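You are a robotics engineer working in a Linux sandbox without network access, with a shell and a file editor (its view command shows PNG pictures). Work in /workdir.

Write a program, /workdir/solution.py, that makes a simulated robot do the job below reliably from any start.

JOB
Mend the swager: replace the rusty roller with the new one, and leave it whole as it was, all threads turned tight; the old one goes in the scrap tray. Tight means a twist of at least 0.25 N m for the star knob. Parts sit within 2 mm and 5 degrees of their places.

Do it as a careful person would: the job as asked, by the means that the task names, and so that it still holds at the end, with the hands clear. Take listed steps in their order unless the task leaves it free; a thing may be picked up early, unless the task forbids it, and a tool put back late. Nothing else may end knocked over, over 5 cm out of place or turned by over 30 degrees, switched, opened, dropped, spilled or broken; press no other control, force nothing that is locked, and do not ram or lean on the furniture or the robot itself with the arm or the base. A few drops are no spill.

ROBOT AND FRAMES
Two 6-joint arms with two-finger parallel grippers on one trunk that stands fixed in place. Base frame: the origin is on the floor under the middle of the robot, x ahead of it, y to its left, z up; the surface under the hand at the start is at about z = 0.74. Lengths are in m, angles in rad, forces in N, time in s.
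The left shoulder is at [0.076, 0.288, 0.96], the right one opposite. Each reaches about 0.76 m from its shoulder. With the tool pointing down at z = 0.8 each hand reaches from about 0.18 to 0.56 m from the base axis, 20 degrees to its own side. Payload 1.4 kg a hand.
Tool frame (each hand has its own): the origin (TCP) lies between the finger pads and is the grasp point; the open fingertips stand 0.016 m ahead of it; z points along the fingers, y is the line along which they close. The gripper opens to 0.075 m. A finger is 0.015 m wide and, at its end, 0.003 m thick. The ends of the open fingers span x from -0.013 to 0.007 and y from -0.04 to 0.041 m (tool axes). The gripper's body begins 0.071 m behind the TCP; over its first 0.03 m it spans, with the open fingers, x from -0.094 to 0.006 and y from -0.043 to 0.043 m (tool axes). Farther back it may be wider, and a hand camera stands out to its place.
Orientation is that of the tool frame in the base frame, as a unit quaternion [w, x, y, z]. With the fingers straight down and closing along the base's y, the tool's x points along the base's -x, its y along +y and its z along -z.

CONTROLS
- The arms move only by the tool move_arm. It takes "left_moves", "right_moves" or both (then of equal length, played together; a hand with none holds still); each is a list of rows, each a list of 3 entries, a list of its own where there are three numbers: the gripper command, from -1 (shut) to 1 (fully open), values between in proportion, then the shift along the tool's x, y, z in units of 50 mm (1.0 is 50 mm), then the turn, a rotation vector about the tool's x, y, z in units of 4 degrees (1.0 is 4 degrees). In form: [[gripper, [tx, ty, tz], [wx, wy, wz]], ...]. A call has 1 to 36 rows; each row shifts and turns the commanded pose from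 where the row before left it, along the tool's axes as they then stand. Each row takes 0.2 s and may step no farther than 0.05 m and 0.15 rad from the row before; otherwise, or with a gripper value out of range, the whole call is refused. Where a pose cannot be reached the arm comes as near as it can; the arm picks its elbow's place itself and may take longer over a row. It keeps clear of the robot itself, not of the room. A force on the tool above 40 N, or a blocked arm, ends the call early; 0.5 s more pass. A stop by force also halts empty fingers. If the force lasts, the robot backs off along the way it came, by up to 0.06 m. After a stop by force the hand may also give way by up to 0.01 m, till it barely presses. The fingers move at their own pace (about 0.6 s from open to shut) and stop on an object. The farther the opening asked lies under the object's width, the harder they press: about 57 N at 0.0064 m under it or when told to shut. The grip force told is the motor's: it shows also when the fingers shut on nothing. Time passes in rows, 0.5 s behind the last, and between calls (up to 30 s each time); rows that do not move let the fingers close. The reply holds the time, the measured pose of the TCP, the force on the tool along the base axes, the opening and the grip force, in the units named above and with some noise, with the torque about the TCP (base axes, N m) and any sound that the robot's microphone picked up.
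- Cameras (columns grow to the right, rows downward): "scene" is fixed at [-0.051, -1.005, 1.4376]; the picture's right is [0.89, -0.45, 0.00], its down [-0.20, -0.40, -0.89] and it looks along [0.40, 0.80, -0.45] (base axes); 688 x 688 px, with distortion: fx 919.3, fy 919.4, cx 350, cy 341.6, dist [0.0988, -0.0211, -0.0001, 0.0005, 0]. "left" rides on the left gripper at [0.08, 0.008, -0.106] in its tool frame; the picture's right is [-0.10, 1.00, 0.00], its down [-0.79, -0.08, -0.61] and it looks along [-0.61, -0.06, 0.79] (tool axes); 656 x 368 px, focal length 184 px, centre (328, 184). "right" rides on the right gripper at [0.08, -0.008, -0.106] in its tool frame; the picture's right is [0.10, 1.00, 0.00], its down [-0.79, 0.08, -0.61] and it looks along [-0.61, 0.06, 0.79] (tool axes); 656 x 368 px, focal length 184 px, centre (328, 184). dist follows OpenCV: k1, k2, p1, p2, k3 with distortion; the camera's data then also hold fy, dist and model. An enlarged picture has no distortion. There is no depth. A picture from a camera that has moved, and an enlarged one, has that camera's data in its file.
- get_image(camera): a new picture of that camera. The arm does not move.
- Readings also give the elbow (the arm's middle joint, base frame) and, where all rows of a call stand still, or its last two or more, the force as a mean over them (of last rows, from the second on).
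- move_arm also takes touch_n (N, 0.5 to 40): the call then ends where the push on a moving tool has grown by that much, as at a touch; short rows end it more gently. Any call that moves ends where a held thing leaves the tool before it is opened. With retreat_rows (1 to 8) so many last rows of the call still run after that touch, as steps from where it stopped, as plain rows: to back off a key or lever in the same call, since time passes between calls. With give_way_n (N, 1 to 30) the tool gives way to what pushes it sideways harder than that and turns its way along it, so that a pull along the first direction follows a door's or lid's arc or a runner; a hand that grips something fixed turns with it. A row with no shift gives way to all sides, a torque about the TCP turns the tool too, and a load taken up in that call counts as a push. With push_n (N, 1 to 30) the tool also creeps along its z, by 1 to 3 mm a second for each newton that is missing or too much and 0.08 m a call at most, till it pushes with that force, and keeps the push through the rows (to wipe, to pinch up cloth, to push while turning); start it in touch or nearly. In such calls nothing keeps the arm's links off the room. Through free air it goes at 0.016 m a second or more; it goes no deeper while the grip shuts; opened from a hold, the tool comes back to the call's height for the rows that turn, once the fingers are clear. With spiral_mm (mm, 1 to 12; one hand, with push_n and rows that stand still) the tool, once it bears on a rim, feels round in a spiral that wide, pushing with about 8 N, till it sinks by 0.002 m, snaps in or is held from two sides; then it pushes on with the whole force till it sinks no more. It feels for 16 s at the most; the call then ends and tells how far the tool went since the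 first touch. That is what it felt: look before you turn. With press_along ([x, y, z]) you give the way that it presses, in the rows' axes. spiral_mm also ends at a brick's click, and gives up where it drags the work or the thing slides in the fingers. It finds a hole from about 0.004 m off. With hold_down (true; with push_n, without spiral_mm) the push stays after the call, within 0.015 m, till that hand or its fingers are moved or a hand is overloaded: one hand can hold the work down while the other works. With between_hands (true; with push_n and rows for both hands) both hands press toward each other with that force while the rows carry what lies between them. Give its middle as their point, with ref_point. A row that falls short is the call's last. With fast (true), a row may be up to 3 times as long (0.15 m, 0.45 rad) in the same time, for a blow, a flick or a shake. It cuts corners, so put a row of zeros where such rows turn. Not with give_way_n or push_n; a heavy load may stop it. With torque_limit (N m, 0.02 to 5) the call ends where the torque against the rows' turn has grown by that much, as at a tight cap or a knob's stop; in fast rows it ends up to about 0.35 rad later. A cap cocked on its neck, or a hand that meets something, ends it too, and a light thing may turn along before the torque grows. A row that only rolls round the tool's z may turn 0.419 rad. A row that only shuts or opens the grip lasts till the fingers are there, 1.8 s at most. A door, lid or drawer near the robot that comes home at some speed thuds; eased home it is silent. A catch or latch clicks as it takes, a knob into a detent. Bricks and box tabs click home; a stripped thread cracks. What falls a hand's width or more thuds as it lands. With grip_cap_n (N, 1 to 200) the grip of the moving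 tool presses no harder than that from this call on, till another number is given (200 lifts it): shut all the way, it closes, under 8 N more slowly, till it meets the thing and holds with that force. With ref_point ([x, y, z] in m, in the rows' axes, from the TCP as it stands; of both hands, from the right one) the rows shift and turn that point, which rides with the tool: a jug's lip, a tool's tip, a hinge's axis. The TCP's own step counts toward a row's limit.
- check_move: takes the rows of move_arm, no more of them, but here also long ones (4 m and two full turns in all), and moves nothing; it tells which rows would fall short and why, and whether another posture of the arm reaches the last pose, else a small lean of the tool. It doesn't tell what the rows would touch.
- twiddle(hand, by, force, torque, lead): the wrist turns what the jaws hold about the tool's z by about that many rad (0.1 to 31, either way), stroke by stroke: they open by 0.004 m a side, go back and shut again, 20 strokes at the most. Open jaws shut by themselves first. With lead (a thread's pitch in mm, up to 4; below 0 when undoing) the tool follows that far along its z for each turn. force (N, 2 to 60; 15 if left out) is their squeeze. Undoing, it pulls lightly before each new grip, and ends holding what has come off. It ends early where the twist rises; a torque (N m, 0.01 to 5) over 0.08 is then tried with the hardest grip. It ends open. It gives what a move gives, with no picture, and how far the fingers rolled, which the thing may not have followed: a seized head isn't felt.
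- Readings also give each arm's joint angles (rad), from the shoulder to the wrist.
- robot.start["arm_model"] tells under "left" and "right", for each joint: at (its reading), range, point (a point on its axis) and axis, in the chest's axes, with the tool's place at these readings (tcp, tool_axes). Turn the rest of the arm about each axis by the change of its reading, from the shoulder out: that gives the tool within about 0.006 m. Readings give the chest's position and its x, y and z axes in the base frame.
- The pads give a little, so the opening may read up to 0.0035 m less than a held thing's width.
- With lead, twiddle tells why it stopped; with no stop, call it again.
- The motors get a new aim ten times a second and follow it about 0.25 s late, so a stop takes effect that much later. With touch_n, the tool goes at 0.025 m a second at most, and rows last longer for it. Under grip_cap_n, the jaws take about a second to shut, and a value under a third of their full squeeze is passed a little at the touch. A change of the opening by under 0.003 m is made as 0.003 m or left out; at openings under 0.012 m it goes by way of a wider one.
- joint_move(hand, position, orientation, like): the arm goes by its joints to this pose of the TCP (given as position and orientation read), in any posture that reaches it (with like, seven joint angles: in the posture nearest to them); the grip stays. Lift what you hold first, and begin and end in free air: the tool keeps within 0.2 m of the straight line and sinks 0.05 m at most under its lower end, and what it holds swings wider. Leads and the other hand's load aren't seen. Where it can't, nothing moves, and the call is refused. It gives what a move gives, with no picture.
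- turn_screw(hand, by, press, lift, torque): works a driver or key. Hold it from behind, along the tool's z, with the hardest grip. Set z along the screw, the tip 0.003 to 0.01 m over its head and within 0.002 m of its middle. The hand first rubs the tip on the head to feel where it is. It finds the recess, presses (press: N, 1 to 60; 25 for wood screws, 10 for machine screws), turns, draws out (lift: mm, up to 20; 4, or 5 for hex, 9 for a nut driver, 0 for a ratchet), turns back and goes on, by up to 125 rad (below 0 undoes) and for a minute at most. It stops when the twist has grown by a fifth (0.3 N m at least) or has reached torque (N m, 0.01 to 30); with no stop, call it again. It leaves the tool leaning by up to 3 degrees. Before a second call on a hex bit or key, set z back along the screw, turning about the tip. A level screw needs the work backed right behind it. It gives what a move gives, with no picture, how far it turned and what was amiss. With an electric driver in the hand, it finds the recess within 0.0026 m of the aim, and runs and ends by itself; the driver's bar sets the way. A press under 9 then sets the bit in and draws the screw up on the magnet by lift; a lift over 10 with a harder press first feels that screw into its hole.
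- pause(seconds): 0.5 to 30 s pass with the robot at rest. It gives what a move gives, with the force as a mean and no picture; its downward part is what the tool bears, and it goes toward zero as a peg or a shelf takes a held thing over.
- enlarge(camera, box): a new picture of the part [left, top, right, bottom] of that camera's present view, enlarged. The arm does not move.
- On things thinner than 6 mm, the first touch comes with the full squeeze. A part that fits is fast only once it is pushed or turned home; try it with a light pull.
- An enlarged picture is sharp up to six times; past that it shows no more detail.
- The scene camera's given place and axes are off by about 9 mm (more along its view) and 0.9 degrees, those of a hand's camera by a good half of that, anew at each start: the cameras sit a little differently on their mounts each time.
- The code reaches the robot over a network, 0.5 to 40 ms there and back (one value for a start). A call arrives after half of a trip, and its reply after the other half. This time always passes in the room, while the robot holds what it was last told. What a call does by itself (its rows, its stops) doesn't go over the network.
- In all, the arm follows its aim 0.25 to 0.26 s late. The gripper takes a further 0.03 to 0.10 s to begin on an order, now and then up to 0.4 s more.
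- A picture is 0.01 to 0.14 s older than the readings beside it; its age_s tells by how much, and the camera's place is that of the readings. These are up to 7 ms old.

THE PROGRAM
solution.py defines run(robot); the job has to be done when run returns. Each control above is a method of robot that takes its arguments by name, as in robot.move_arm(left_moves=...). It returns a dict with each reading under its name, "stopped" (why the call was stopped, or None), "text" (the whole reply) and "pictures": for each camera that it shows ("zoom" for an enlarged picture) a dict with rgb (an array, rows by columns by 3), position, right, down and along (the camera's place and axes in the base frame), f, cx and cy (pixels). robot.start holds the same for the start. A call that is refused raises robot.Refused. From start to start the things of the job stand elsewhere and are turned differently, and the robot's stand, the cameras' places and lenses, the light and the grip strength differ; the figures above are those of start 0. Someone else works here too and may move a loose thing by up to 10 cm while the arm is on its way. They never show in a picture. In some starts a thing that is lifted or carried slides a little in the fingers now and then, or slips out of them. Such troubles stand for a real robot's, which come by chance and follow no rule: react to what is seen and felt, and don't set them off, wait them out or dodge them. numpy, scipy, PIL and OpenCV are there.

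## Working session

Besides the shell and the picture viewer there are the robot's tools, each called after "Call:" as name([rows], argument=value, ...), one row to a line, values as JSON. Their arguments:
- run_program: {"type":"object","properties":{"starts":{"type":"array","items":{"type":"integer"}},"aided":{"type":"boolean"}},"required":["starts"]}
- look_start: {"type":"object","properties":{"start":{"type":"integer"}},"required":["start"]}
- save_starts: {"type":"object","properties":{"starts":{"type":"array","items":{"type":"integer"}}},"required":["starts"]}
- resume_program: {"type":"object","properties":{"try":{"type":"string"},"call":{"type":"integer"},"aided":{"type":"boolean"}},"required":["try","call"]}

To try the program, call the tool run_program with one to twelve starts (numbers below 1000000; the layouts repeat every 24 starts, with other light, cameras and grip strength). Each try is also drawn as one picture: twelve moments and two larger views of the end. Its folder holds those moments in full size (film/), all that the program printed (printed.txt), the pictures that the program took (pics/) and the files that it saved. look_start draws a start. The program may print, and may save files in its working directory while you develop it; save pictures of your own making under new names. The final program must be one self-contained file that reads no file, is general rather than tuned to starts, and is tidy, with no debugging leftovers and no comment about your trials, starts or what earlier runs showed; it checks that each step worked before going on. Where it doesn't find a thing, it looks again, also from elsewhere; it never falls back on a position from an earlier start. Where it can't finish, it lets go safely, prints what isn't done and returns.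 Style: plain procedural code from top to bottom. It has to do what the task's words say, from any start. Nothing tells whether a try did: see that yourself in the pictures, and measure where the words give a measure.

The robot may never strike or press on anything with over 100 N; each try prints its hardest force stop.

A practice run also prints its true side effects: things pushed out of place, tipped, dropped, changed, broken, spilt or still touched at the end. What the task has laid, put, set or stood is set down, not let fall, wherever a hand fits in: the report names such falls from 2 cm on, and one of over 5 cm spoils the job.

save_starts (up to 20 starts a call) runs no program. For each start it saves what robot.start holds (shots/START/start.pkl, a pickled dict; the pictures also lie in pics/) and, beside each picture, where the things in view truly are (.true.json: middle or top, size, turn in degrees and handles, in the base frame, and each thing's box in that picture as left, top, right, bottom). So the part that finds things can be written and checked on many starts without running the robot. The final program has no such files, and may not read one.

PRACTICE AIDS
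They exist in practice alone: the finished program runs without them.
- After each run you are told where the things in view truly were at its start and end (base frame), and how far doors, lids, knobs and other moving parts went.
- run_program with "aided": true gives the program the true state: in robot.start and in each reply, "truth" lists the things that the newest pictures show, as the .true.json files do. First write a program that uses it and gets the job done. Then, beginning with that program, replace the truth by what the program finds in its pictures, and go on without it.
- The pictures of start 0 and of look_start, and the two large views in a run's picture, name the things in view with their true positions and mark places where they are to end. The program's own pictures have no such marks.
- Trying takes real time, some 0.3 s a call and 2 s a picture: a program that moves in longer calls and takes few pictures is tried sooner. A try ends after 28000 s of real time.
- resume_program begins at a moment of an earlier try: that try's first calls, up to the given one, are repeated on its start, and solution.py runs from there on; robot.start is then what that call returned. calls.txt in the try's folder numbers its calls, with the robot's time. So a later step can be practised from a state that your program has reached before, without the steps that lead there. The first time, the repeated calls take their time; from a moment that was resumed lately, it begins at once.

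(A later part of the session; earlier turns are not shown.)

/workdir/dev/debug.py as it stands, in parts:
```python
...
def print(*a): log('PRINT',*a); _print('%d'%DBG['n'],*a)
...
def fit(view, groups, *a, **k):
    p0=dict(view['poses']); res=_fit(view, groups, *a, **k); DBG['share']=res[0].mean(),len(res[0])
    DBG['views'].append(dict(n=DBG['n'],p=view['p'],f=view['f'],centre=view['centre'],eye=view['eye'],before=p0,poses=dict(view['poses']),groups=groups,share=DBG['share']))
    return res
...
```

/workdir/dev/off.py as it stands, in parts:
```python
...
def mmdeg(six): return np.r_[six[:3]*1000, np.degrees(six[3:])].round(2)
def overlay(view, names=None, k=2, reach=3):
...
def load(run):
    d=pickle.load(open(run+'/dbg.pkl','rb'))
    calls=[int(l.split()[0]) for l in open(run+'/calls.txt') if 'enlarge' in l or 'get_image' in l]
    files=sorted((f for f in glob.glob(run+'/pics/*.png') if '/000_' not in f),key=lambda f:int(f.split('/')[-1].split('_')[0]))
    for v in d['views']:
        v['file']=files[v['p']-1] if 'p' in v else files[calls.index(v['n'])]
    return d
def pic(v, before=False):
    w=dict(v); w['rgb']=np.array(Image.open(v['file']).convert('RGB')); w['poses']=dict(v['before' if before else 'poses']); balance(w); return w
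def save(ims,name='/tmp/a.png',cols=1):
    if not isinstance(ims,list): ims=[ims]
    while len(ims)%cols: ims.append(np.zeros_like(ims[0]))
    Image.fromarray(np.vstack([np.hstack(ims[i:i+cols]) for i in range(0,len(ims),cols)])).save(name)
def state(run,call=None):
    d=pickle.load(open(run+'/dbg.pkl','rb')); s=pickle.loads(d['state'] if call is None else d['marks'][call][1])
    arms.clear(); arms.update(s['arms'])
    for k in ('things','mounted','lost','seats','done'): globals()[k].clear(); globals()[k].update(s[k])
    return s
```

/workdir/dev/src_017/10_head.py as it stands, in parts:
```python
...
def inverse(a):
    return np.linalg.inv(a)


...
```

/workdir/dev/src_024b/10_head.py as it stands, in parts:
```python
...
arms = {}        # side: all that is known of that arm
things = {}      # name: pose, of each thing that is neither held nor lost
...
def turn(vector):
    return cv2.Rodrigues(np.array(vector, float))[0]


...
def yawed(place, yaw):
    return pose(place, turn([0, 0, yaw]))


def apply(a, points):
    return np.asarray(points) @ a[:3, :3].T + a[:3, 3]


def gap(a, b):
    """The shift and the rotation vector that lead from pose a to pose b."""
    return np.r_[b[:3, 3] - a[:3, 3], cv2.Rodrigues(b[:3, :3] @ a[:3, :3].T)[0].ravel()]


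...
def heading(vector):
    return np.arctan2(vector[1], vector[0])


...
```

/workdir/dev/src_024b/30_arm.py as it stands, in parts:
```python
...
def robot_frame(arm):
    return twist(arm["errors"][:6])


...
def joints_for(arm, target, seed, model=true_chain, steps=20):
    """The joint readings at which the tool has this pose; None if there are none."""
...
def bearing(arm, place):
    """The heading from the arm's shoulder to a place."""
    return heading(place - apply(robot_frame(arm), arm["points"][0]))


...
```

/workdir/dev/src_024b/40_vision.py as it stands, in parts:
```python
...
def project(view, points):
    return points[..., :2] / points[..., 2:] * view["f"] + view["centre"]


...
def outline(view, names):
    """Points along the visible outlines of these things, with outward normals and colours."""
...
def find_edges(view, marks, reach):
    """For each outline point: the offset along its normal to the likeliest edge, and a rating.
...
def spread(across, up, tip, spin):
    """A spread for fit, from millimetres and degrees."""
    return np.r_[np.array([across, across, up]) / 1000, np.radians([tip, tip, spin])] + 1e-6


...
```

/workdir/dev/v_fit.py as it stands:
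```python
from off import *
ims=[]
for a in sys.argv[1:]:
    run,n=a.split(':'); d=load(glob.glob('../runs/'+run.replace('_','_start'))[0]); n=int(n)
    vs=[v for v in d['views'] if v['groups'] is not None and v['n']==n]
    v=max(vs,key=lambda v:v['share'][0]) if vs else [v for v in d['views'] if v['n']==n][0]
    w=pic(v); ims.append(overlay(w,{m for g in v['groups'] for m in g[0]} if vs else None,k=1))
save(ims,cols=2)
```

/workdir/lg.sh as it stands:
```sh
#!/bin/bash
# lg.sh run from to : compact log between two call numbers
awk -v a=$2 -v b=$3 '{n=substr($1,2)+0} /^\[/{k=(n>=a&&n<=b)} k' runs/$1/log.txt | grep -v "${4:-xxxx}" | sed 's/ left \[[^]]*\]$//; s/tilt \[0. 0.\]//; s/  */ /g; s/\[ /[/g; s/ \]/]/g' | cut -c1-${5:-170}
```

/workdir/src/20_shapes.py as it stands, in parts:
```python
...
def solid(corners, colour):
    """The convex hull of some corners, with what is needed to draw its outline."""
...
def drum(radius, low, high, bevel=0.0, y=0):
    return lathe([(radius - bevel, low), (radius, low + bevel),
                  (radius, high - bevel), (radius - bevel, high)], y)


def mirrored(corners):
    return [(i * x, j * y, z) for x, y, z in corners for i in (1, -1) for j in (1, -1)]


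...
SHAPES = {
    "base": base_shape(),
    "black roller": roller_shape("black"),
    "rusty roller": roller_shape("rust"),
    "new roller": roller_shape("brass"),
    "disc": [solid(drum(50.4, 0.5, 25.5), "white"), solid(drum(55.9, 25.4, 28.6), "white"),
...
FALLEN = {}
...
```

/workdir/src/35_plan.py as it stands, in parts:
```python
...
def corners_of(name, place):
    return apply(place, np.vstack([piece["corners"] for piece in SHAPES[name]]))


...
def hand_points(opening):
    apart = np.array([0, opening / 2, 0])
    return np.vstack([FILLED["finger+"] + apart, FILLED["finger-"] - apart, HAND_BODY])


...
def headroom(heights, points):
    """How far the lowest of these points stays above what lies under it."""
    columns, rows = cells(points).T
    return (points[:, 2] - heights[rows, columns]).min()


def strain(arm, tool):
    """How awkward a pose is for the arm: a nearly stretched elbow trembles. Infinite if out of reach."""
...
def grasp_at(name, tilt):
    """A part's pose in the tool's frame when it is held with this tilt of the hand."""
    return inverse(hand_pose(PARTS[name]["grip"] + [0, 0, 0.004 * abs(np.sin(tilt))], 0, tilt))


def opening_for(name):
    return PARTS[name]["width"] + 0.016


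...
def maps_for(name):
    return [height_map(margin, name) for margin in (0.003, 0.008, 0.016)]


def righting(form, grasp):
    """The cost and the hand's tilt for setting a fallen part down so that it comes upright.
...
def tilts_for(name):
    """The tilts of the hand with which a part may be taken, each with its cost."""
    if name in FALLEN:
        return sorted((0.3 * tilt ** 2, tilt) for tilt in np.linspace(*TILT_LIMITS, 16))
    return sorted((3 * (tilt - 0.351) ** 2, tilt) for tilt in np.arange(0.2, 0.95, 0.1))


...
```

```bash
cd /workdir && ./lg.sh 026_start19 442 700 'went\|carried\|let go' 175 | head -100
```

```text
[445 598s] look_at 0.94 0.94 knob [-187.5 359.5 14.] yaw 101 true [-188, 355, 14, 12, 0] err [0.5 4.5 -0.]
[449 602s] approached left tip [-187.2 358.8 11.6] yaw -18.6 tilt 17.1 w 57.3 F [0.5 -1.1 -0.1] T [0.01 0. -0.02]
[452 606s] held 0.86 moved [-0.3 0.9 0.8] knob [-188.4 358.9 38.8] tilt [-1. 0.6] yaw -18 true [-189, 355, 38, 12, 0] err [0.6 3.9 0.8]
[452 606s] lifted, sag [-0.4 -0. -1.9] F [0.9 0.2 -1.6]
[454 609s] ! ['heard: thud']
[455 611s] DROPPED 0.3 0.3 0.13
[455 611s] == search knob
[458 611s] look_at 0.55 0.59 knob [95.9 428.3 5.5] yaw 66 true [111, 491, 14, -144, 180] err [-15.1 -62.7 -8.5]
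[459 611s] look_at 0.00 0.38 leaning knob [91.9 427. 18.3] tilt [-0. 48.6] yaw 148 true [111, 491, 14, -144, 180] err [-19.1 -64. 4.3]
[460 611s] look_at 0.00 0.28 lying knob [91.4 426.2 21.8] tilt [-0. 57.3] yaw 148 true [111, 491, 14, -144, 180] err [-19.6 -64.8 7.8]
[461 611s] look_at 0.76 0.77 upturned knob [103.4 454.7 9.6] tilt [-0. 0.] yaw 131 true [111, 491, 14, -144, 180] err [-7.6 -36.3 -4.4]
[461 611s] == take_off upturned knob
[464 618s] look_at 0.82 0.82 upturned knob [111.9 496.8 15.1] tilt [-0. 0.] yaw 66 true [111, 491, 14, -144, 180] err [0.9 5.8 1.1]
[467 620s] look_at 0.76 0.76 upturned knob [110.6 497.8 14.4] tilt [-0. 0.] yaw -114 true [111, 491, 14, -144, 180] err [-0.4 6.8 0.4]
[470 625s] approached left tip [110.5 498.4 7.9] yaw 35.8 tilt 45.8 w 64.0 F [-0.8 -0.1 0.2] T [0.01 0. 0.]
[473 628s] held 0.70 moved [-0.1 0.3 -0.7] upturned knob [107. 496.5 33.2] tilt [-0. 1.2] yaw -114 true [107, 490, 32, -144, 179] err [-0. 6.5 1.2]
[473 628s] lifted, sag [-4. -1.9 -8.4] F [-1.5 -0.4 -1.3]
[479 637s] release tip [-202.1 358.4 21.1] yaw 56.1 tilt -40.1 w 47.4 F [-0.1 -0.4 1.1] T [-0.01 0.01 -0.04]
[482 640s] == search knob
[484 640s] look_at 0.00 0.26 knob [-203.8 359.1 14.2] yaw 145 true [-195, 360, 21, -125, 90] err [-8.8 -0.9 -6.8]
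[485 640s] look_at 0.60 0.64 leaning knob [-196.6 368. 17.] tilt [-0. 48.6] yaw -35 true [-195, 360, 21, -125, 90] err [-1.6 8. -4.]
[486 640s] look_at 0.72 0.72 lying knob [-197.9 363.8 19.4] tilt [-0. 57.3] yaw -35 true [-195, 360, 21, -125, 90] err [-2.9 3.8 -1.6]
[487 640s] look_at 0.00 0.23 upturned knob [-203.8 359.1 14.3] tilt [-0. 0.] yaw -125 true [-195, 360, 21, -125, 90] err [-8.8 -0.9 -6.7]
[487 640s] == take_off lying knob
[490 646s] look_at 0.83 0.84 lying knob [-197.4 365.2 20.] tilt [-0. 57.3] yaw -35 true [-195, 360, 21, -125, 90] err [-2.4 5.2 -1.]
[492 649s] approached left tip [-200. 360.5 16.8] yaw 54.8 tilt -4.7 w 64.3 F [0.4 -0.5 0.5] T [0. 0.03 -0.01]
[495 652s] held 0.72 moved [-0.5 0. -0.9] lying knob [-196.7 364.8 43.4] tilt [-0.8 57.3] yaw -35 true [-195, 360, 44, -151, 90] err [-1.7 4.8 -0.6]
[495 652s] lifted, sag [-0.5 -0.7 -3.8] F [0.2 0.3 -1.7]
[501 661s] release tip [-199.6 360.5 16.2] yaw -32.9 tilt -4.2 w 47.0 F [-0.1 -1.2 4.9] T [-0.06 0.01 0.]
[504 664s] == search knob
[506 664s] look_at 0.00 0.25 knob [-194.9 358.2 14.2] yaw 58 true [-194, 354, 21, 147, 90] err [-0.9 4.2 -6.8]
[507 664s] look_at 0.00 0.29 leaning knob [-197.5 354. 18.3] tilt [-0. 48.6] yaw 148 true [-194, 354, 21, 147, 90] err [-3.5 0. -2.7]
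[508 664s] look_at 0.82 0.83 lying knob [-194.6 358.6 21.2] tilt [-0. 57.3] yaw -123 true [-194, 354, 21, 147, 90] err [-0.6 4.6 0.2]
[509 664s] look_at 0.00 0.28 upturned knob [-194.9 358.2 14.3] tilt [-0. 0.] yaw 148 true [-194, 354, 21, 147, 90] err [-0.9 4.2 -6.7]
[509 664s] == take_off lying knob
[512 668s] look_at 0.73 0.73 lying knob [-195.7 357.4 21.5] tilt [-0. 57.3] yaw -123 true [-194, 354, 21, 147, 90] err [-1.7 3.4 0.5]
[514 672s] approached left tip [-200.7 360.8 18.6] yaw -33.6 tilt -10.7 w 64.0 F [0. -0.3 0.3] T [0. 0. 0.04]
[517 675s] held 0.69 moved [-0.7 -0.5 -1.9] lying knob [-195.2 355.5 42.9] tilt [-0.2 57.3] yaw -124 true [-194, 354, 43, -99, 90] err [-1.2 1.5 -0.1]
[517 675s] lifted, sag [-0.8 -1. -4.2] F [0.8 0.7 -0.7]
[523 682s] release tip [-198.8 359.4 18.1] yaw -32.8 tilt -8.7 w 47.0 F [-0.4 -1.3 6.2] T [-0.07 0.02 0.01]
[526 686s] == search knob
[528 686s] look_at 0.00 0.24 knob [-194.3 356.5 14.2] yaw 58 true [-192, 352, 21, 148, 90] err [-2.3 4.5 -6.8]
[529 686s] look_at 0.00 0.47 leaning knob [-196.9 352.3 18.3] tilt [-0. 48.6] yaw 148 true [-192, 352, 21, 148, 90] err [-4.9 0.3 -2.7]
[530 686s] look_at 0.85 0.85 lying knob [-193.6 356.9 21.5] tilt [-0. 57.3] yaw -122 true [-192, 352, 21, 148, 90] err [-1.6 4.9 0.5]
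[531 686s] look_at 0.00 0.27 upturned knob [-194.3 356.5 14.3] tilt [-0. 0.] yaw 148 true [-192, 352, 21, 148, 90] err [-2.3 4.5 -6.7]
[531 686s] == take_off lying knob
[534 690s] look_at 0.75 0.75 lying knob [-193.7 354.9 20.9] tilt [-0. 57.3] yaw -123 true [-192, 352, 21, 148, 90] err [-1.7 2.9 -0.1]
[537 695s] approached left tip [-199.1 357.9 16.4] yaw -32.8 tilt -10.7 w 64.0 F [0.1 0.5 0.] T [0.01 -0.01 0.03]
[540 698s] held 0.72 moved [-0. -0.1 -1.9] lying knob [-195.5 353.8 44.2] tilt [-0.1 57.3] yaw -123 true [-194, 351, 44, 13, 90] err [-1.5 2.8 0.2]
[540 698s] lifted, sag [-2. -0.5 -2.5] F [0.6 0.3 -1.]
[546 704s] release tip [-200.2 360.7 16.3] yaw -32.8 tilt -8.9 w 47.0 F [0.4 -1.3 7.6] T [0.05 -0.04 -0.01]
[549 708s] == search knob
[551 708s] look_at 0.00 0.16 knob [-195.5 357.1 14.2] yaw 59 true [-194, 353, 21, 148, 90] err [-1.5 4.1 -6.8]
[552 708s] look_at 0.00 0.51 leaning knob [-198. 352.9 18.3] tilt [-0. 48.6] yaw 149 true [-194, 353, 21, 148, 90] err [-4. -0.1 -2.7]
[553 708s] look_at 0.85 0.85 lying knob [-194.9 357.6 21.2] tilt [-0. 57.3] yaw -122 true [-194, 353, 21, 148, 90] err [-0.9 4.6 0.2]
[554 708s] look_at 0.00 0.23 upturned knob [-195.5 357.1 14.3] tilt [-0. 0.] yaw 149 true [-194, 353, 21, 148, 90] err [-1.5 4.1 -6.7]
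[554 708s] == take_off lying knob
[557 712s] look_at 0.78 0.78 lying knob [-195.4 356.5 21.] tilt [-0. 57.3] yaw -123 true [-194, 353, 21, 148, 90] err [-1.4 3.5 -0.]
[560 717s] approached left tip [-200.8 359.5 15.9] yaw -32.6 tilt -10.9 w 64.0 F [-1.4 0.9 0.6] T [0.04 0. -0.01]
[563 720s] held 0.72 moved [-0.3 -0.3 -2.] lying knob [-194.9 356. 44.5] tilt [-0. 57.3] yaw -123 true [-193, 354, 44, 15, 90] err [-1.9 2. 0.5]
[563 720s] lifted, sag [0.1 0.5 -2.] F [0.4 0.1 -1.5]
[569 727s] release tip [-199.2 360.6 16.2] yaw -32.8 tilt -8.9 w 47.0 F [-0.1 -1.6 5.2] T [0.07 -0.06 -0.03]
[572 730s] == search knob
[574 730s] look_at 0.00 0.28 knob [-195.2 358.6 14.2] yaw 60 true [-193, 354, 21, 148, 90] err [-2.2 4.6 -6.8]
[575 730s] look_at 0.56 0.56 leaning knob [-202.2 362.2 20.1] tilt [-0. 48.6] yaw 56 true [-193, 354, 21, 148, 90] err [-9.2 8.2 -0.9]
[576 730s] look_at 0.83 0.83 lying knob [-194.1 359.3 21.7] tilt [-0. 57.3] yaw -122 true [-193, 354, 21, 148, 90] err [-1.1 5.3 0.7]
[577 730s] look_at 0.00 0.27 upturned knob [-195.2 358.6 14.3] tilt [-0. 0.] yaw 150 true [-193, 354, 21, 148, 90] err [-2.2 4.6 -6.7]
[577 730s] == take_off lying knob
[580 734s] look_at 0.81 0.81 lying knob [-194.5 356.9 20.8] tilt [-0. 57.3] yaw -123 true [-193, 354, 21, 148, 90] err [-1.5 2.9 -0.2]
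[583 738s] approached left tip [-198.7 359.4 16.2] yaw -32.7 tilt -10.7 w 64.0 F [-0.4 0.2 0.7] T [-0.04 0.01 0.05]
[586 741s] held 0.71 moved [0.5 0.3 -2.1] lying knob [-196.1 357.4 43.5] tilt [0. 57.3] yaw -123 true [-194, 355, 43, 34, 90] err [-2.1 2.4 0.5]
[586 741s] lifted, sag [-2. 1.1 -4.] F [-0.8 -0.7 -0.2]
[592 748s] release tip [-199.2 360.1 15.5] yaw -33.0 tilt -9.2 w 47.0 F [-0.3 -0.8 5.1] T [0.03 0. -0.04]
[595 752s] == search knob
[597 752s] look_at 0.00 0.18 knob [-196.5 358.7 14.2] yaw 59 true [-194, 354, 21, 147, 90] err [-2.5 4.7 -6.8]
[598 752s] look_at 0.55 0.56 leaning knob [-203. 362.4 18.] tilt [-0. 48.6] yaw 55 true [-194, 354, 21, 147, 90] err [-9. 8.4 -3.]
[599 752s] look_at 0.83 0.83 lying knob [-195.8 359.2 21.5] tilt [-0. 57.3] yaw -122 true [-194, 354, 21, 147, 90] err [-1.8 5.2 0.5]
[600 752s] look_at 0.00 0.25 upturned knob [-196.5 358.7 14.3] tilt [-0. 0.] yaw 149 true [-194, 354, 21, 147, 90] err [-2.5 4.7 -6.7]
[600 752s] == take_off lying knob
[603 756s] look_at 0.77 0.77 lying knob [-195.9 357.7 21.2] tilt [-0. 57.3] yaw -123 true [-194, 354, 21, 147, 90] err [-1.9 3.7 0.2]
[606 760s] approached left tip [-200.6 360.5 17.9] yaw -33.3 tilt -11.0 w 64.0 F [0.2 -0.1 0.6] T [-0.02 -0.02 0.02]
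[609 763s] held 0.70 moved [-0.7 -0.1 -1.8] lying knob [-195.3 355.1 43.4] tilt [-0.1 57.3] yaw -123 true [-194, 353, 43, -104, 90] err [-1.3 2.1 0.4]
[609 763s] lifted, sag [-0.4 -1.6 -3.7] F [0.8 0.2 -1.7]
[615 770s] release tip [-199.8 361.6 17.7] yaw -33.1 tilt -9.3 w 47.0 F [-0.6 -1.2 7.9] T [-0.06 0.02 0.01]
[618 774s] Traceback (most recent call last):
 File "solution.py", line 1732, in run
 try: _run(Spy(robot))
 ~~~~^^^^^^^^^^^^
 File "solution.py", line 1662, in run
 drop("knob", t1, t2, h, [-0.06, 0.3, 0])
 ~~~~^^^^^^^^^^^^^^^^^^^^^^^^^^^^^^^^^^^^
 File "solution.py", line 1653, in drop
 arm = pick(name, None); tilts_for = keep
 File "solution.py", line 1745, in g
 r=f(*a,**k)
 File "solution.py", line 1285, in pick
 arm = approach(name, goal)
 File "solution.py", line 1745, in g
 r=f(*a,**k)
 File "solution.py", line 1244, in approach
```

```bash
cd /workdir/dev && cat > q.py <<'EOF'
from off import *
state('../runs/026_start19',509)
name='lying knob'; P=things[name]; print(P[:3,3],np.degrees(heading(P[:,0]))); arm=arms['left']; maps=maps_for(name)
print({k:v[:3,3].round(2) for k,v in things.items() if v[2,3]<.02}, robot_frame(arm)[:3,3], np.degrees(bearing(arm,P[:3,3])))
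for c,t in sorted(tilts_for(name),key=lambda e:e[1]):
    tool=yawed(P[:3,3],heading(P[:,0])+np.pi)@inverse(grasp_at(name,t))
    hand=np.maximum(apply(tool,hand_points(opening_for(name))),[-1,-1,0])
    print('%.2f'%t,[round(float(headroom(h,hand)),3) for h in maps],strain(arm,tool),righting(name,inverse(tool)@P), joints_for(arm,tool,arm['joints']))
EOF
python q.py; python v_fit.py 026_19:458 026_19:461 026_19:464 026_19:485 026_19:486 026_19:508
```

```text
[-0.2   0.36 -0.  ] 147.43402420821639
{'base': array([0., 0., 0.]), 'tray': array([ 0.05, -0.24,  0.  ]), 'rusty roller': array([ 0.05, -0.25,  0.01]), 'lying knob': array([-0.2 ,  0.36, -0.  ])} [-0.43 -0.1  -0.74] 41.84577681459506
-0.68 [0.015, 0.015, 0.015] 0.19123636172444733 (2.0, np.float64(-0.6800000000000002)) [-0.27  0.81  1.97  0.92  2.01 -0.77]
-0.58 [0.015, 0.015, 0.015] 0.19280268468932324 (2.0, np.float64(-0.5813333333333333)) [-0.3   0.72  2.04  0.84  1.95 -0.83]
-0.48 [0.015, 0.015, 0.015] 0.1944723661320448 (2.0, np.float64(-0.4826666666666666)) [-0.34  0.64  2.11  0.76  1.89 -0.9 ]
-0.38 [0.016, 0.016, 0.016] 0.196231094867712 (2.0, np.float64(-0.384)) [-0.38  0.57  2.18  0.69  1.83 -0.96]
-0.29 [0.016, 0.016, 0.016] 0.20028317221702094 (2.0, np.float64(-0.28533333333333344)) [-0.42  0.5   2.24  0.63  1.76 -1.02]
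-0.19 [0.016, 0.016, 0.016] 0.210600982400265 (2.0, np.float64(-0.18666666666666668)) [-0.47  0.43  2.3   0.57  1.68 -1.08]
-0.09 [0.016, 0.016, 0.016] 0.22550857638682215 (2.0, np.float64(-0.08800000000000009)) [-0.53  0.38  2.35  0.52  1.6  -1.14]
0.01 [0.016, 0.016, 0.016] 0.24306469356409546 (2.0, np.float64(0.010666666666666606)) [-0.59  0.33  2.39  0.48  1.51 -1.2 ]
0.11 [0.016, 0.016, 0.016] 0.2610262688507556 (2.0, np.float64(0.1093333333333333)) [-0.65  0.29  2.43  0.45  1.42 -1.27]
0.21 [0.016, 0.008, -0.024] 0.2777665798837442 (2.0, np.float64(0.2079999999999999)) [-0.72  0.26  2.46  0.42  1.32 -1.34]
0.31 [-0.012, -0.027, -0.027] 0.2916395486391752 (2.0, np.float64(0.30666666666666664)) [-0.8   0.25  2.48  0.41  1.22 -1.4 ]
0.41 [-0.031, -0.031, -0.031] 0.3012328599673193 (2.0, np.float64(0.4053333333333333)) [-0.87  0.25  2.49  0.4   1.11 -1.48]
0.50 [-0.035, -0.035, -0.055] 0.30546894688089354 (2.0, np.float64(0.5039999999999999)) [-0.95  0.26  2.5   0.41  1.01 -1.56]
0.60 [-0.04, -0.04, -0.058] 0.30371079623847175 (np.float64(0.5762593202564594), np.float64(-0.68)) [-1.02  0.29  2.49  0.43  0.91 -1.64]
0.70 [-0.04, -0.062, -0.062] 0.2958565834591162 (np.float64(0.37892598692312607), np.float64(-0.68)) [-1.1   0.34  2.47  0.46  0.81 -1.74]
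0.80 [-0.046, -0.066, -0.066] 0.2825846903525045 (np.float64(0.1815926535897927), np.float64(-0.68)) [-1.16  0.39  2.45  0.51  0.72 -1.84]
```

View /tmp/a.png

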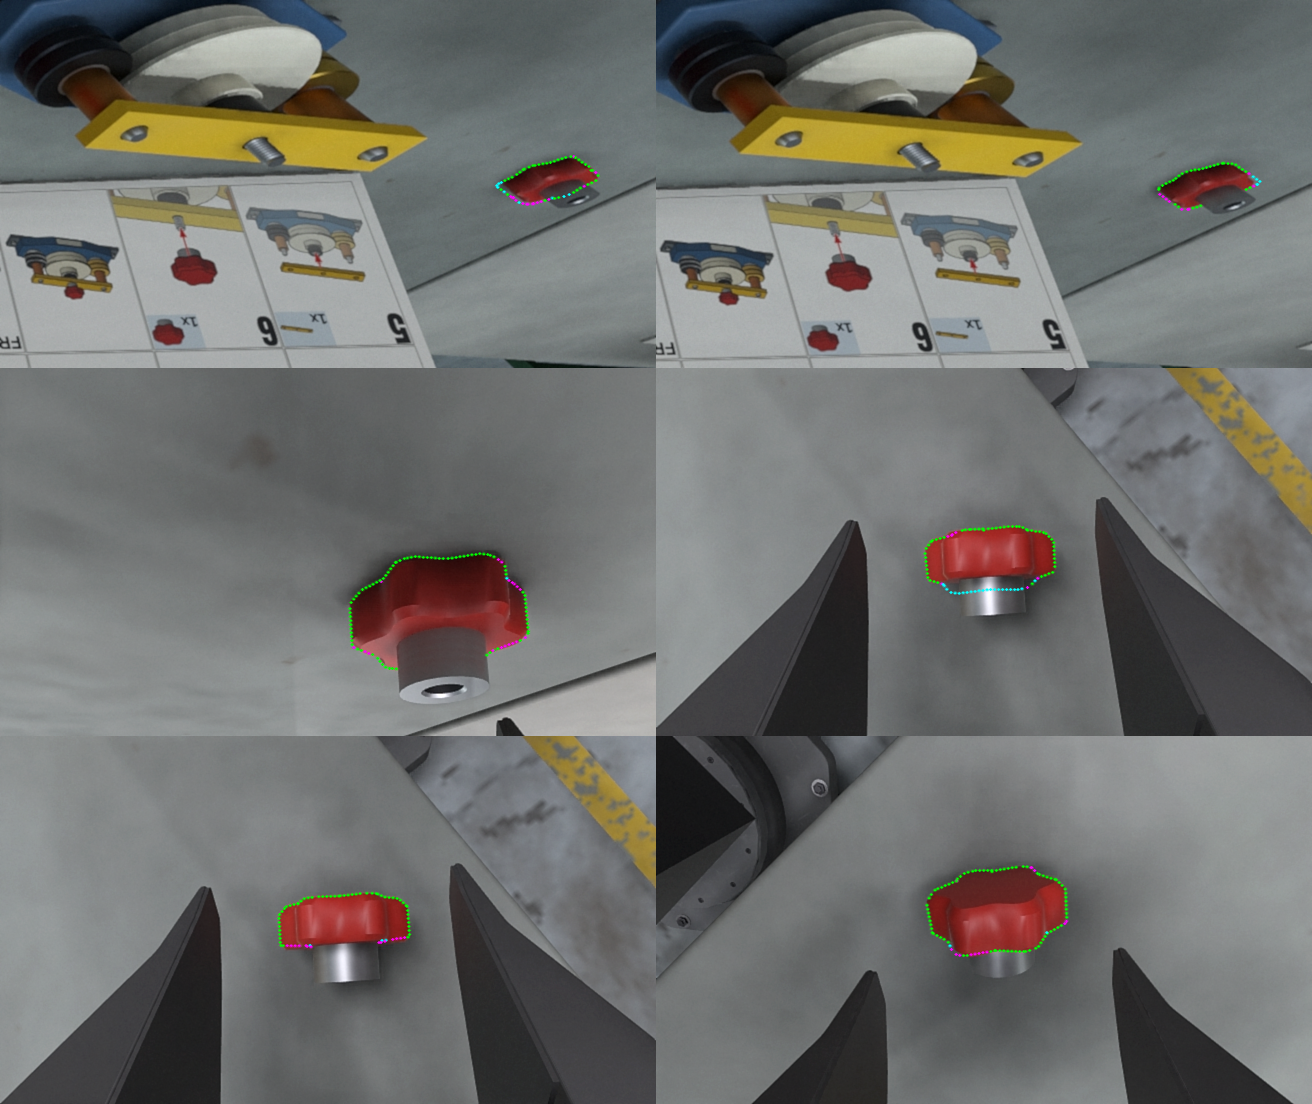

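```bash
cd /workdir/dev && cat t_slip.py; python t_slip.py 02 2>&1 | tail -20; cat > q.py <<'EOF'
from off import *
d=load('../runs/026_start19'); ims=[]
for n,c in ((486,(345,185)),(464,(440,250)),(490,None),(495,None)):
    vs=[v for v in d['views'] if v['groups'] is not None and v['n']==n]; v=max(vs,key=lambda v:v['share'][0]); w=pic(v)
    name=v['groups'][0][0][0]; im=overlay(w,{name},k=3)
    c=project(w,apply(w['poses'][name],corners_of(name,np.eye(4)).mean(0)))*3; x,y=int(np.clip(c[0]-330,0,1968-660)),int(np.clip(c[1]-250,0,1104-500))
    ims.append(im[y:y+500,x:x+660])
save(ims,cols=2)
EOF
python q.py
```

```text
from off import *
for run in sorted(sum((glob.glob('../runs/%s*'%a) for a in sys.argv[1:]),[])):
    try: d=load(run)
    except Exception: continue
    C=d.get('calls',[])
    for i,(k,kw,rep) in enumerate(C):
        if rep['stopped'] and 'left the tool' in rep['stopped']:
            s='left' if 'left_moves' in kw else 'right'; p=[c[2] for c in C[:i] if s+'_position' in c[2]][-1]
            print(run[8:],i+1,rep['stopped'][:18],'of',len(kw[s+'_moves']),'from',((np.array(p[s+'_position'])-[0,0,.74])*1000).round(),'to',((np.array(rep[s+'_position'])-[0,0,.74])*1000).round(),rep[s+'_width'],[l for l in rep['text'].split('\n') if 'sound' in l])
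021_start1 442 stopped in row 11  of 14 from [429.  46. 146.] to [462.  44. 154.] 0.0 []
021_start2 163 stopped in row 9 ( of 11 from [477. 176. 152.] to [478. 386.  94.] 0.0 []
021_start2 386 stopped in row 3 ( of 20 from [426. 452.  43.] to [436. 420.  82.] 0.0 []
021_start5 458 stopped in row 14  of 14 from [476.   8. 142.] to [500.  21. 155.] 0.0 []
022_start8 247 stopped in row 3 ( of 11 from [536. -59.  45.] to [538. -61. 120.] 0.0 []
023_start12 287 stopped in row 5 ( of 5 from [400. 317.  50.] to [408. 317.  80.] 0.0 []
024_start17 203 stopped in row 14  of 14 from [477. -51. 187.] to [332. 207. 110.] 0.0 []
024_start19 351 stopped in row 10  of 13 from [430. 395.  48.] to [430. 225. 145.] 0.0 []
024_start23 380 stopped in row 10  of 19 from [422. 460.  40.] to [461. 220. 141.] 0.0 []
024_start23 428 stopped in row 14  of 26 from [286. 450.  48.] to [387. 205. 121.] 0.0 []
024_start9 397 stopped in row 9 ( of 20 from [381. 432.  42.] to [408. 253. 115.] 0.0 []
024_start9 411 stopped in row 6 ( of 15 from [395. 297.  41.] to [412. 200. 107.] 0.0 []
```

View /tmp/a.png

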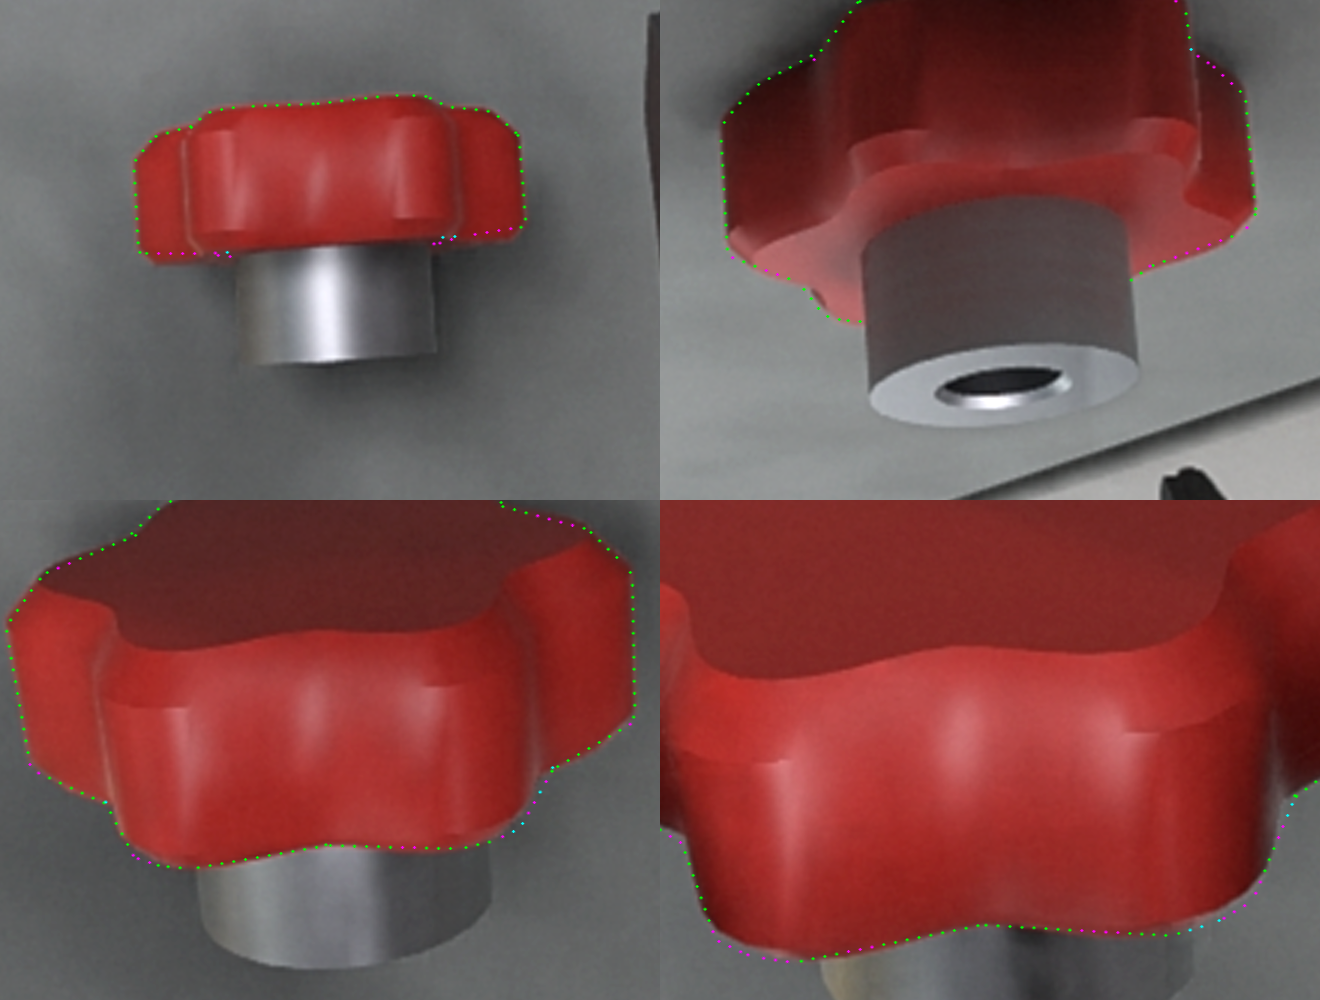

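```bash
cd /workdir/dev && cat t_bias.py; cat > t_knob.py <<'EOF'
exec(open('off.py').read())
import random
random.seed(1)
V=[]
for run in glob.glob('../runs/02[3-6]_start*'):
    d=load(run); best={}
    for v in d['views']:
        g=v['groups']
        if g and len(g)==1 and 'knob' in g[0][0][0] and v['share'][0]>0.62 and v['share'][1]>120:
            if v['n'] not in best or v['share'][0]>best[v['n']]['share'][0]: best[v['n']]=v
    for v in best.values():
        name=v['groups'][0][0][0]
        if name=='leaning knob': continue
        V.append((name,v))
up=[v for v in V if v[0]=='knob']; fl=[v for v in V if v[0]!='knob']; random.shuffle(up); random.shuffle(fl)
W=[]
for name,v in up[:30]+[f for f in fl if f[0]=='upturned knob']+[f for f in fl if f[0]=='lying knob'][:12]:
    w=pic(v)
    if name!='knob': w['poses']['knob']=w['poses'].pop(name)@FALLEN[name]['attitude']
    w['P']=w['poses']['knob']; W.append(w)
print(len(W))
def shape(p):
    z0,z1,b0,z2,z3,b1,x1,y1,x2,y2,rv,y0=p
    pts=[]
    for z,b in ((z0,b0),(z1,0),(z2,0),(z3,b1)):
        for k,(x,y) in enumerate(((0.8,y0),(x1,y1),(x2,y2),(rv/2,rv*.866))):
            s=1-b/24
            pts.append((x*s,y*s,z))
    lobes=np.array(mirrored(pts))
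    return [solid(lobes @ turn([0, 0, np.pi / 2 + k * np.pi / 3]).T, "red") for k in range(3)] + [solid(drum(11.8, 0, z0), "steel")]
def score(S):
    SHAPES['knob']=S; e=[];sh=[]
    for w in W:
        w['poses']['knob']=w['P']
        sh.append(fit(w,[(['knob'],spread(2,2,1,3))],(6,4,3))[0].mean())
        m=outline(w,{'knob'}); o,r=find_edges(w,m,4); ok=r>.1
        e.append(np.mean(np.minimum(np.abs(o[ok]),3)**2))
    return np.sqrt(np.mean(e)),np.mean(sh),np.mean(sh[30:])
print('old',score(SHAPES['knob']))
p=np.array([14,16,1.5,25.5,28.5,2.7,2.5,23.7,4.4,22.4,19.7,24.1]); cur=score(shape(p)); print(cur)
for step in (.6,.4,.25,.15):
    for k in range(12):
        if k in (4,6,8): continue
        for s in (1,-1):
            ch=False
            while True:
                q=p.copy(); q[k]+=s*step*(.5 if k in (7,9,10,11) else 1); r=score(shape(q))
                if r[0]<cur[0]-1e-3: p,cur,ch=q,r,True
                else: break
            if ch: break
    print(p,cur,flush=True)
EOF
timeout 570 python t_knob.py
```

```text
import re,glob,sys,numpy as np,collections
np.set_printoptions(precision=2,suppress=True)
R=collections.defaultdict(list); D=collections.defaultdict(list)
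num=lambda s: np.array([float(x) for x in s.replace(',',' ').split()])
for f in sum((glob.glob('/workdir/runs/%s*/log.txt'%a) for a in sys.argv[1:]),[]):
    lined=None
    for l in open(f):
        m=re.search(r'\] (lined|slid \w+ lag \[.*?\]|held [\d.]+ moved \[.*?\]) ([a-z ]+) \[(.*?)\] tilt \[(.*?)\] yaw (\S+) true \[(.*?)\] err \[(.*?)\]',l)
        if not m: continue
        y=np.radians(float(m[5])); e=num(m[7]); t=num(m[6]); c,s=np.cos(y),np.sin(y)
        rot=lambda e:[c*e[0]+s*e[1],-s*e[0]+c*e[1],e[2]]
        if m[1]=='lined': R[m[2]].append(rot(e)); lined=(m[2],num(m[3]))
        elif m[1].startswith('slid True'): R[m[2]+' seat'].append(rot(e))
        elif m[1].startswith('held') and lined and lined[0]==m[2]:
            p=num(m[3])
            if 2<lined[1][2]-p[2]<9: D[m[2]].append(rot(p-lined[1]))
        if m[1]!='lined': lined=None
for k in sorted(R): a=np.array(R[k]); print('%-18s'%k,len(a),a.mean(0),a.std(0))
for k in sorted(D): a=np.array(D[k]); print('drift %-12s'%k,len(a),a.mean(0),a.std(0))
44
old (np.float64(1.0213441703763042), np.float64(0.7304846569289309), np.float64(0.7431129838834717))
(np.float64(0.9135149578367837), np.float64(0.777223273455618), np.float64(0.8177804227171769))
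[13.4 14.8  1.5 25.5 28.5  2.7  2.5 23.7  4.4 22.4 19.4 24.1] (np.float64(0.6904454122740374), np.float64(0.8541853554600053), np.float64(0.8946862088283188))
[13.  14.4  1.5 25.5 28.5  3.1  2.5 23.7  4.4 22.4 19.4 24.1] (np.float64(0.6031464264351865), np.float64(0.8639044726322817), np.float64(0.9202636765839537))
[12.75 14.4   1.75 25.5  28.5   2.85  2.5  23.7   4.4  22.4  19.27 24.1 ] (np.float64(0.5369530437391659), np.float64(0.8738759405648451), np.float64(0.9442494659189704))
[12.6  14.4   1.75 25.5  28.5   3.    2.5  23.7   4.4  22.4  19.27 24.18] (np.float64(0.4937836127099327), np.float64(0.8798105296018057), np.float64(0.9534886377319147))
```

```bash
cd /workdir/dev && python t_bias.py 024 025 | grep knob; cat > q.py <<'EOF'
from off import *
old=SHAPES['knob']
def shape():
    lobe = np.array(mirrored([(0.8, 24.15, 0), (2.5, 23.7, 0), (4.4, 22.4, 0), (9.65, 16.7, 0)]))
    lobes = np.vstack([lobe * scale + [0, 0, z] for z, scale in ((12.6, 0.927), (14.4, 1), (25.5, 1), (28.5, 0.875))])
    return [solid(lobes @ turn([0, 0, np.pi / 2 + k * np.pi / 3]).T, "red") for k in range(3)] + [solid(drum(11.8, 0, 12.6), "steel")]
new=shape(); D=[]
for run in glob.glob('../runs/02[45]_start*'):
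    d=load(run); best={}
    for v in d['views']:
        g=v['groups']
        if g and len(g)==1 and 'knob'==g[0][0][0] and g[0][1][1]<0.001 and v['share'][0]>.55:
            if v['n'] not in best: best[v['n']]=v
    for v in best.values():
        w=pic(v); P=[];S=[]
        for s in (old,new):
            SHAPES['knob']=s; w['poses']['knob']=v['poses']['knob']
            for _ in range(2): sh=fit(w,v['groups'],(6,4,3,2))[0].mean()
            P.append(w['poses']['knob']); S.append(sh)
        D.append(np.r_[mmdeg(gap(np.eye(4),inverse(P[0])@P[1])),S])
D=np.array(D); print(len(D),D.mean(0),D.std(0))
EOF
python q.py
```

```text
knob               14 [0.33 0.19 1.52] [0.62 0.38 1.87]
knob seat          8 [ 0.15 -0.01 -0.1 ] [0.76 0.25 0.26]
33 [ 0.41 -0.04  0.16  0.    0.51  0.08  0.72  0.89] [0.9  0.15 0.24 0.19 0.91 0.29 0.08 0.08]
```

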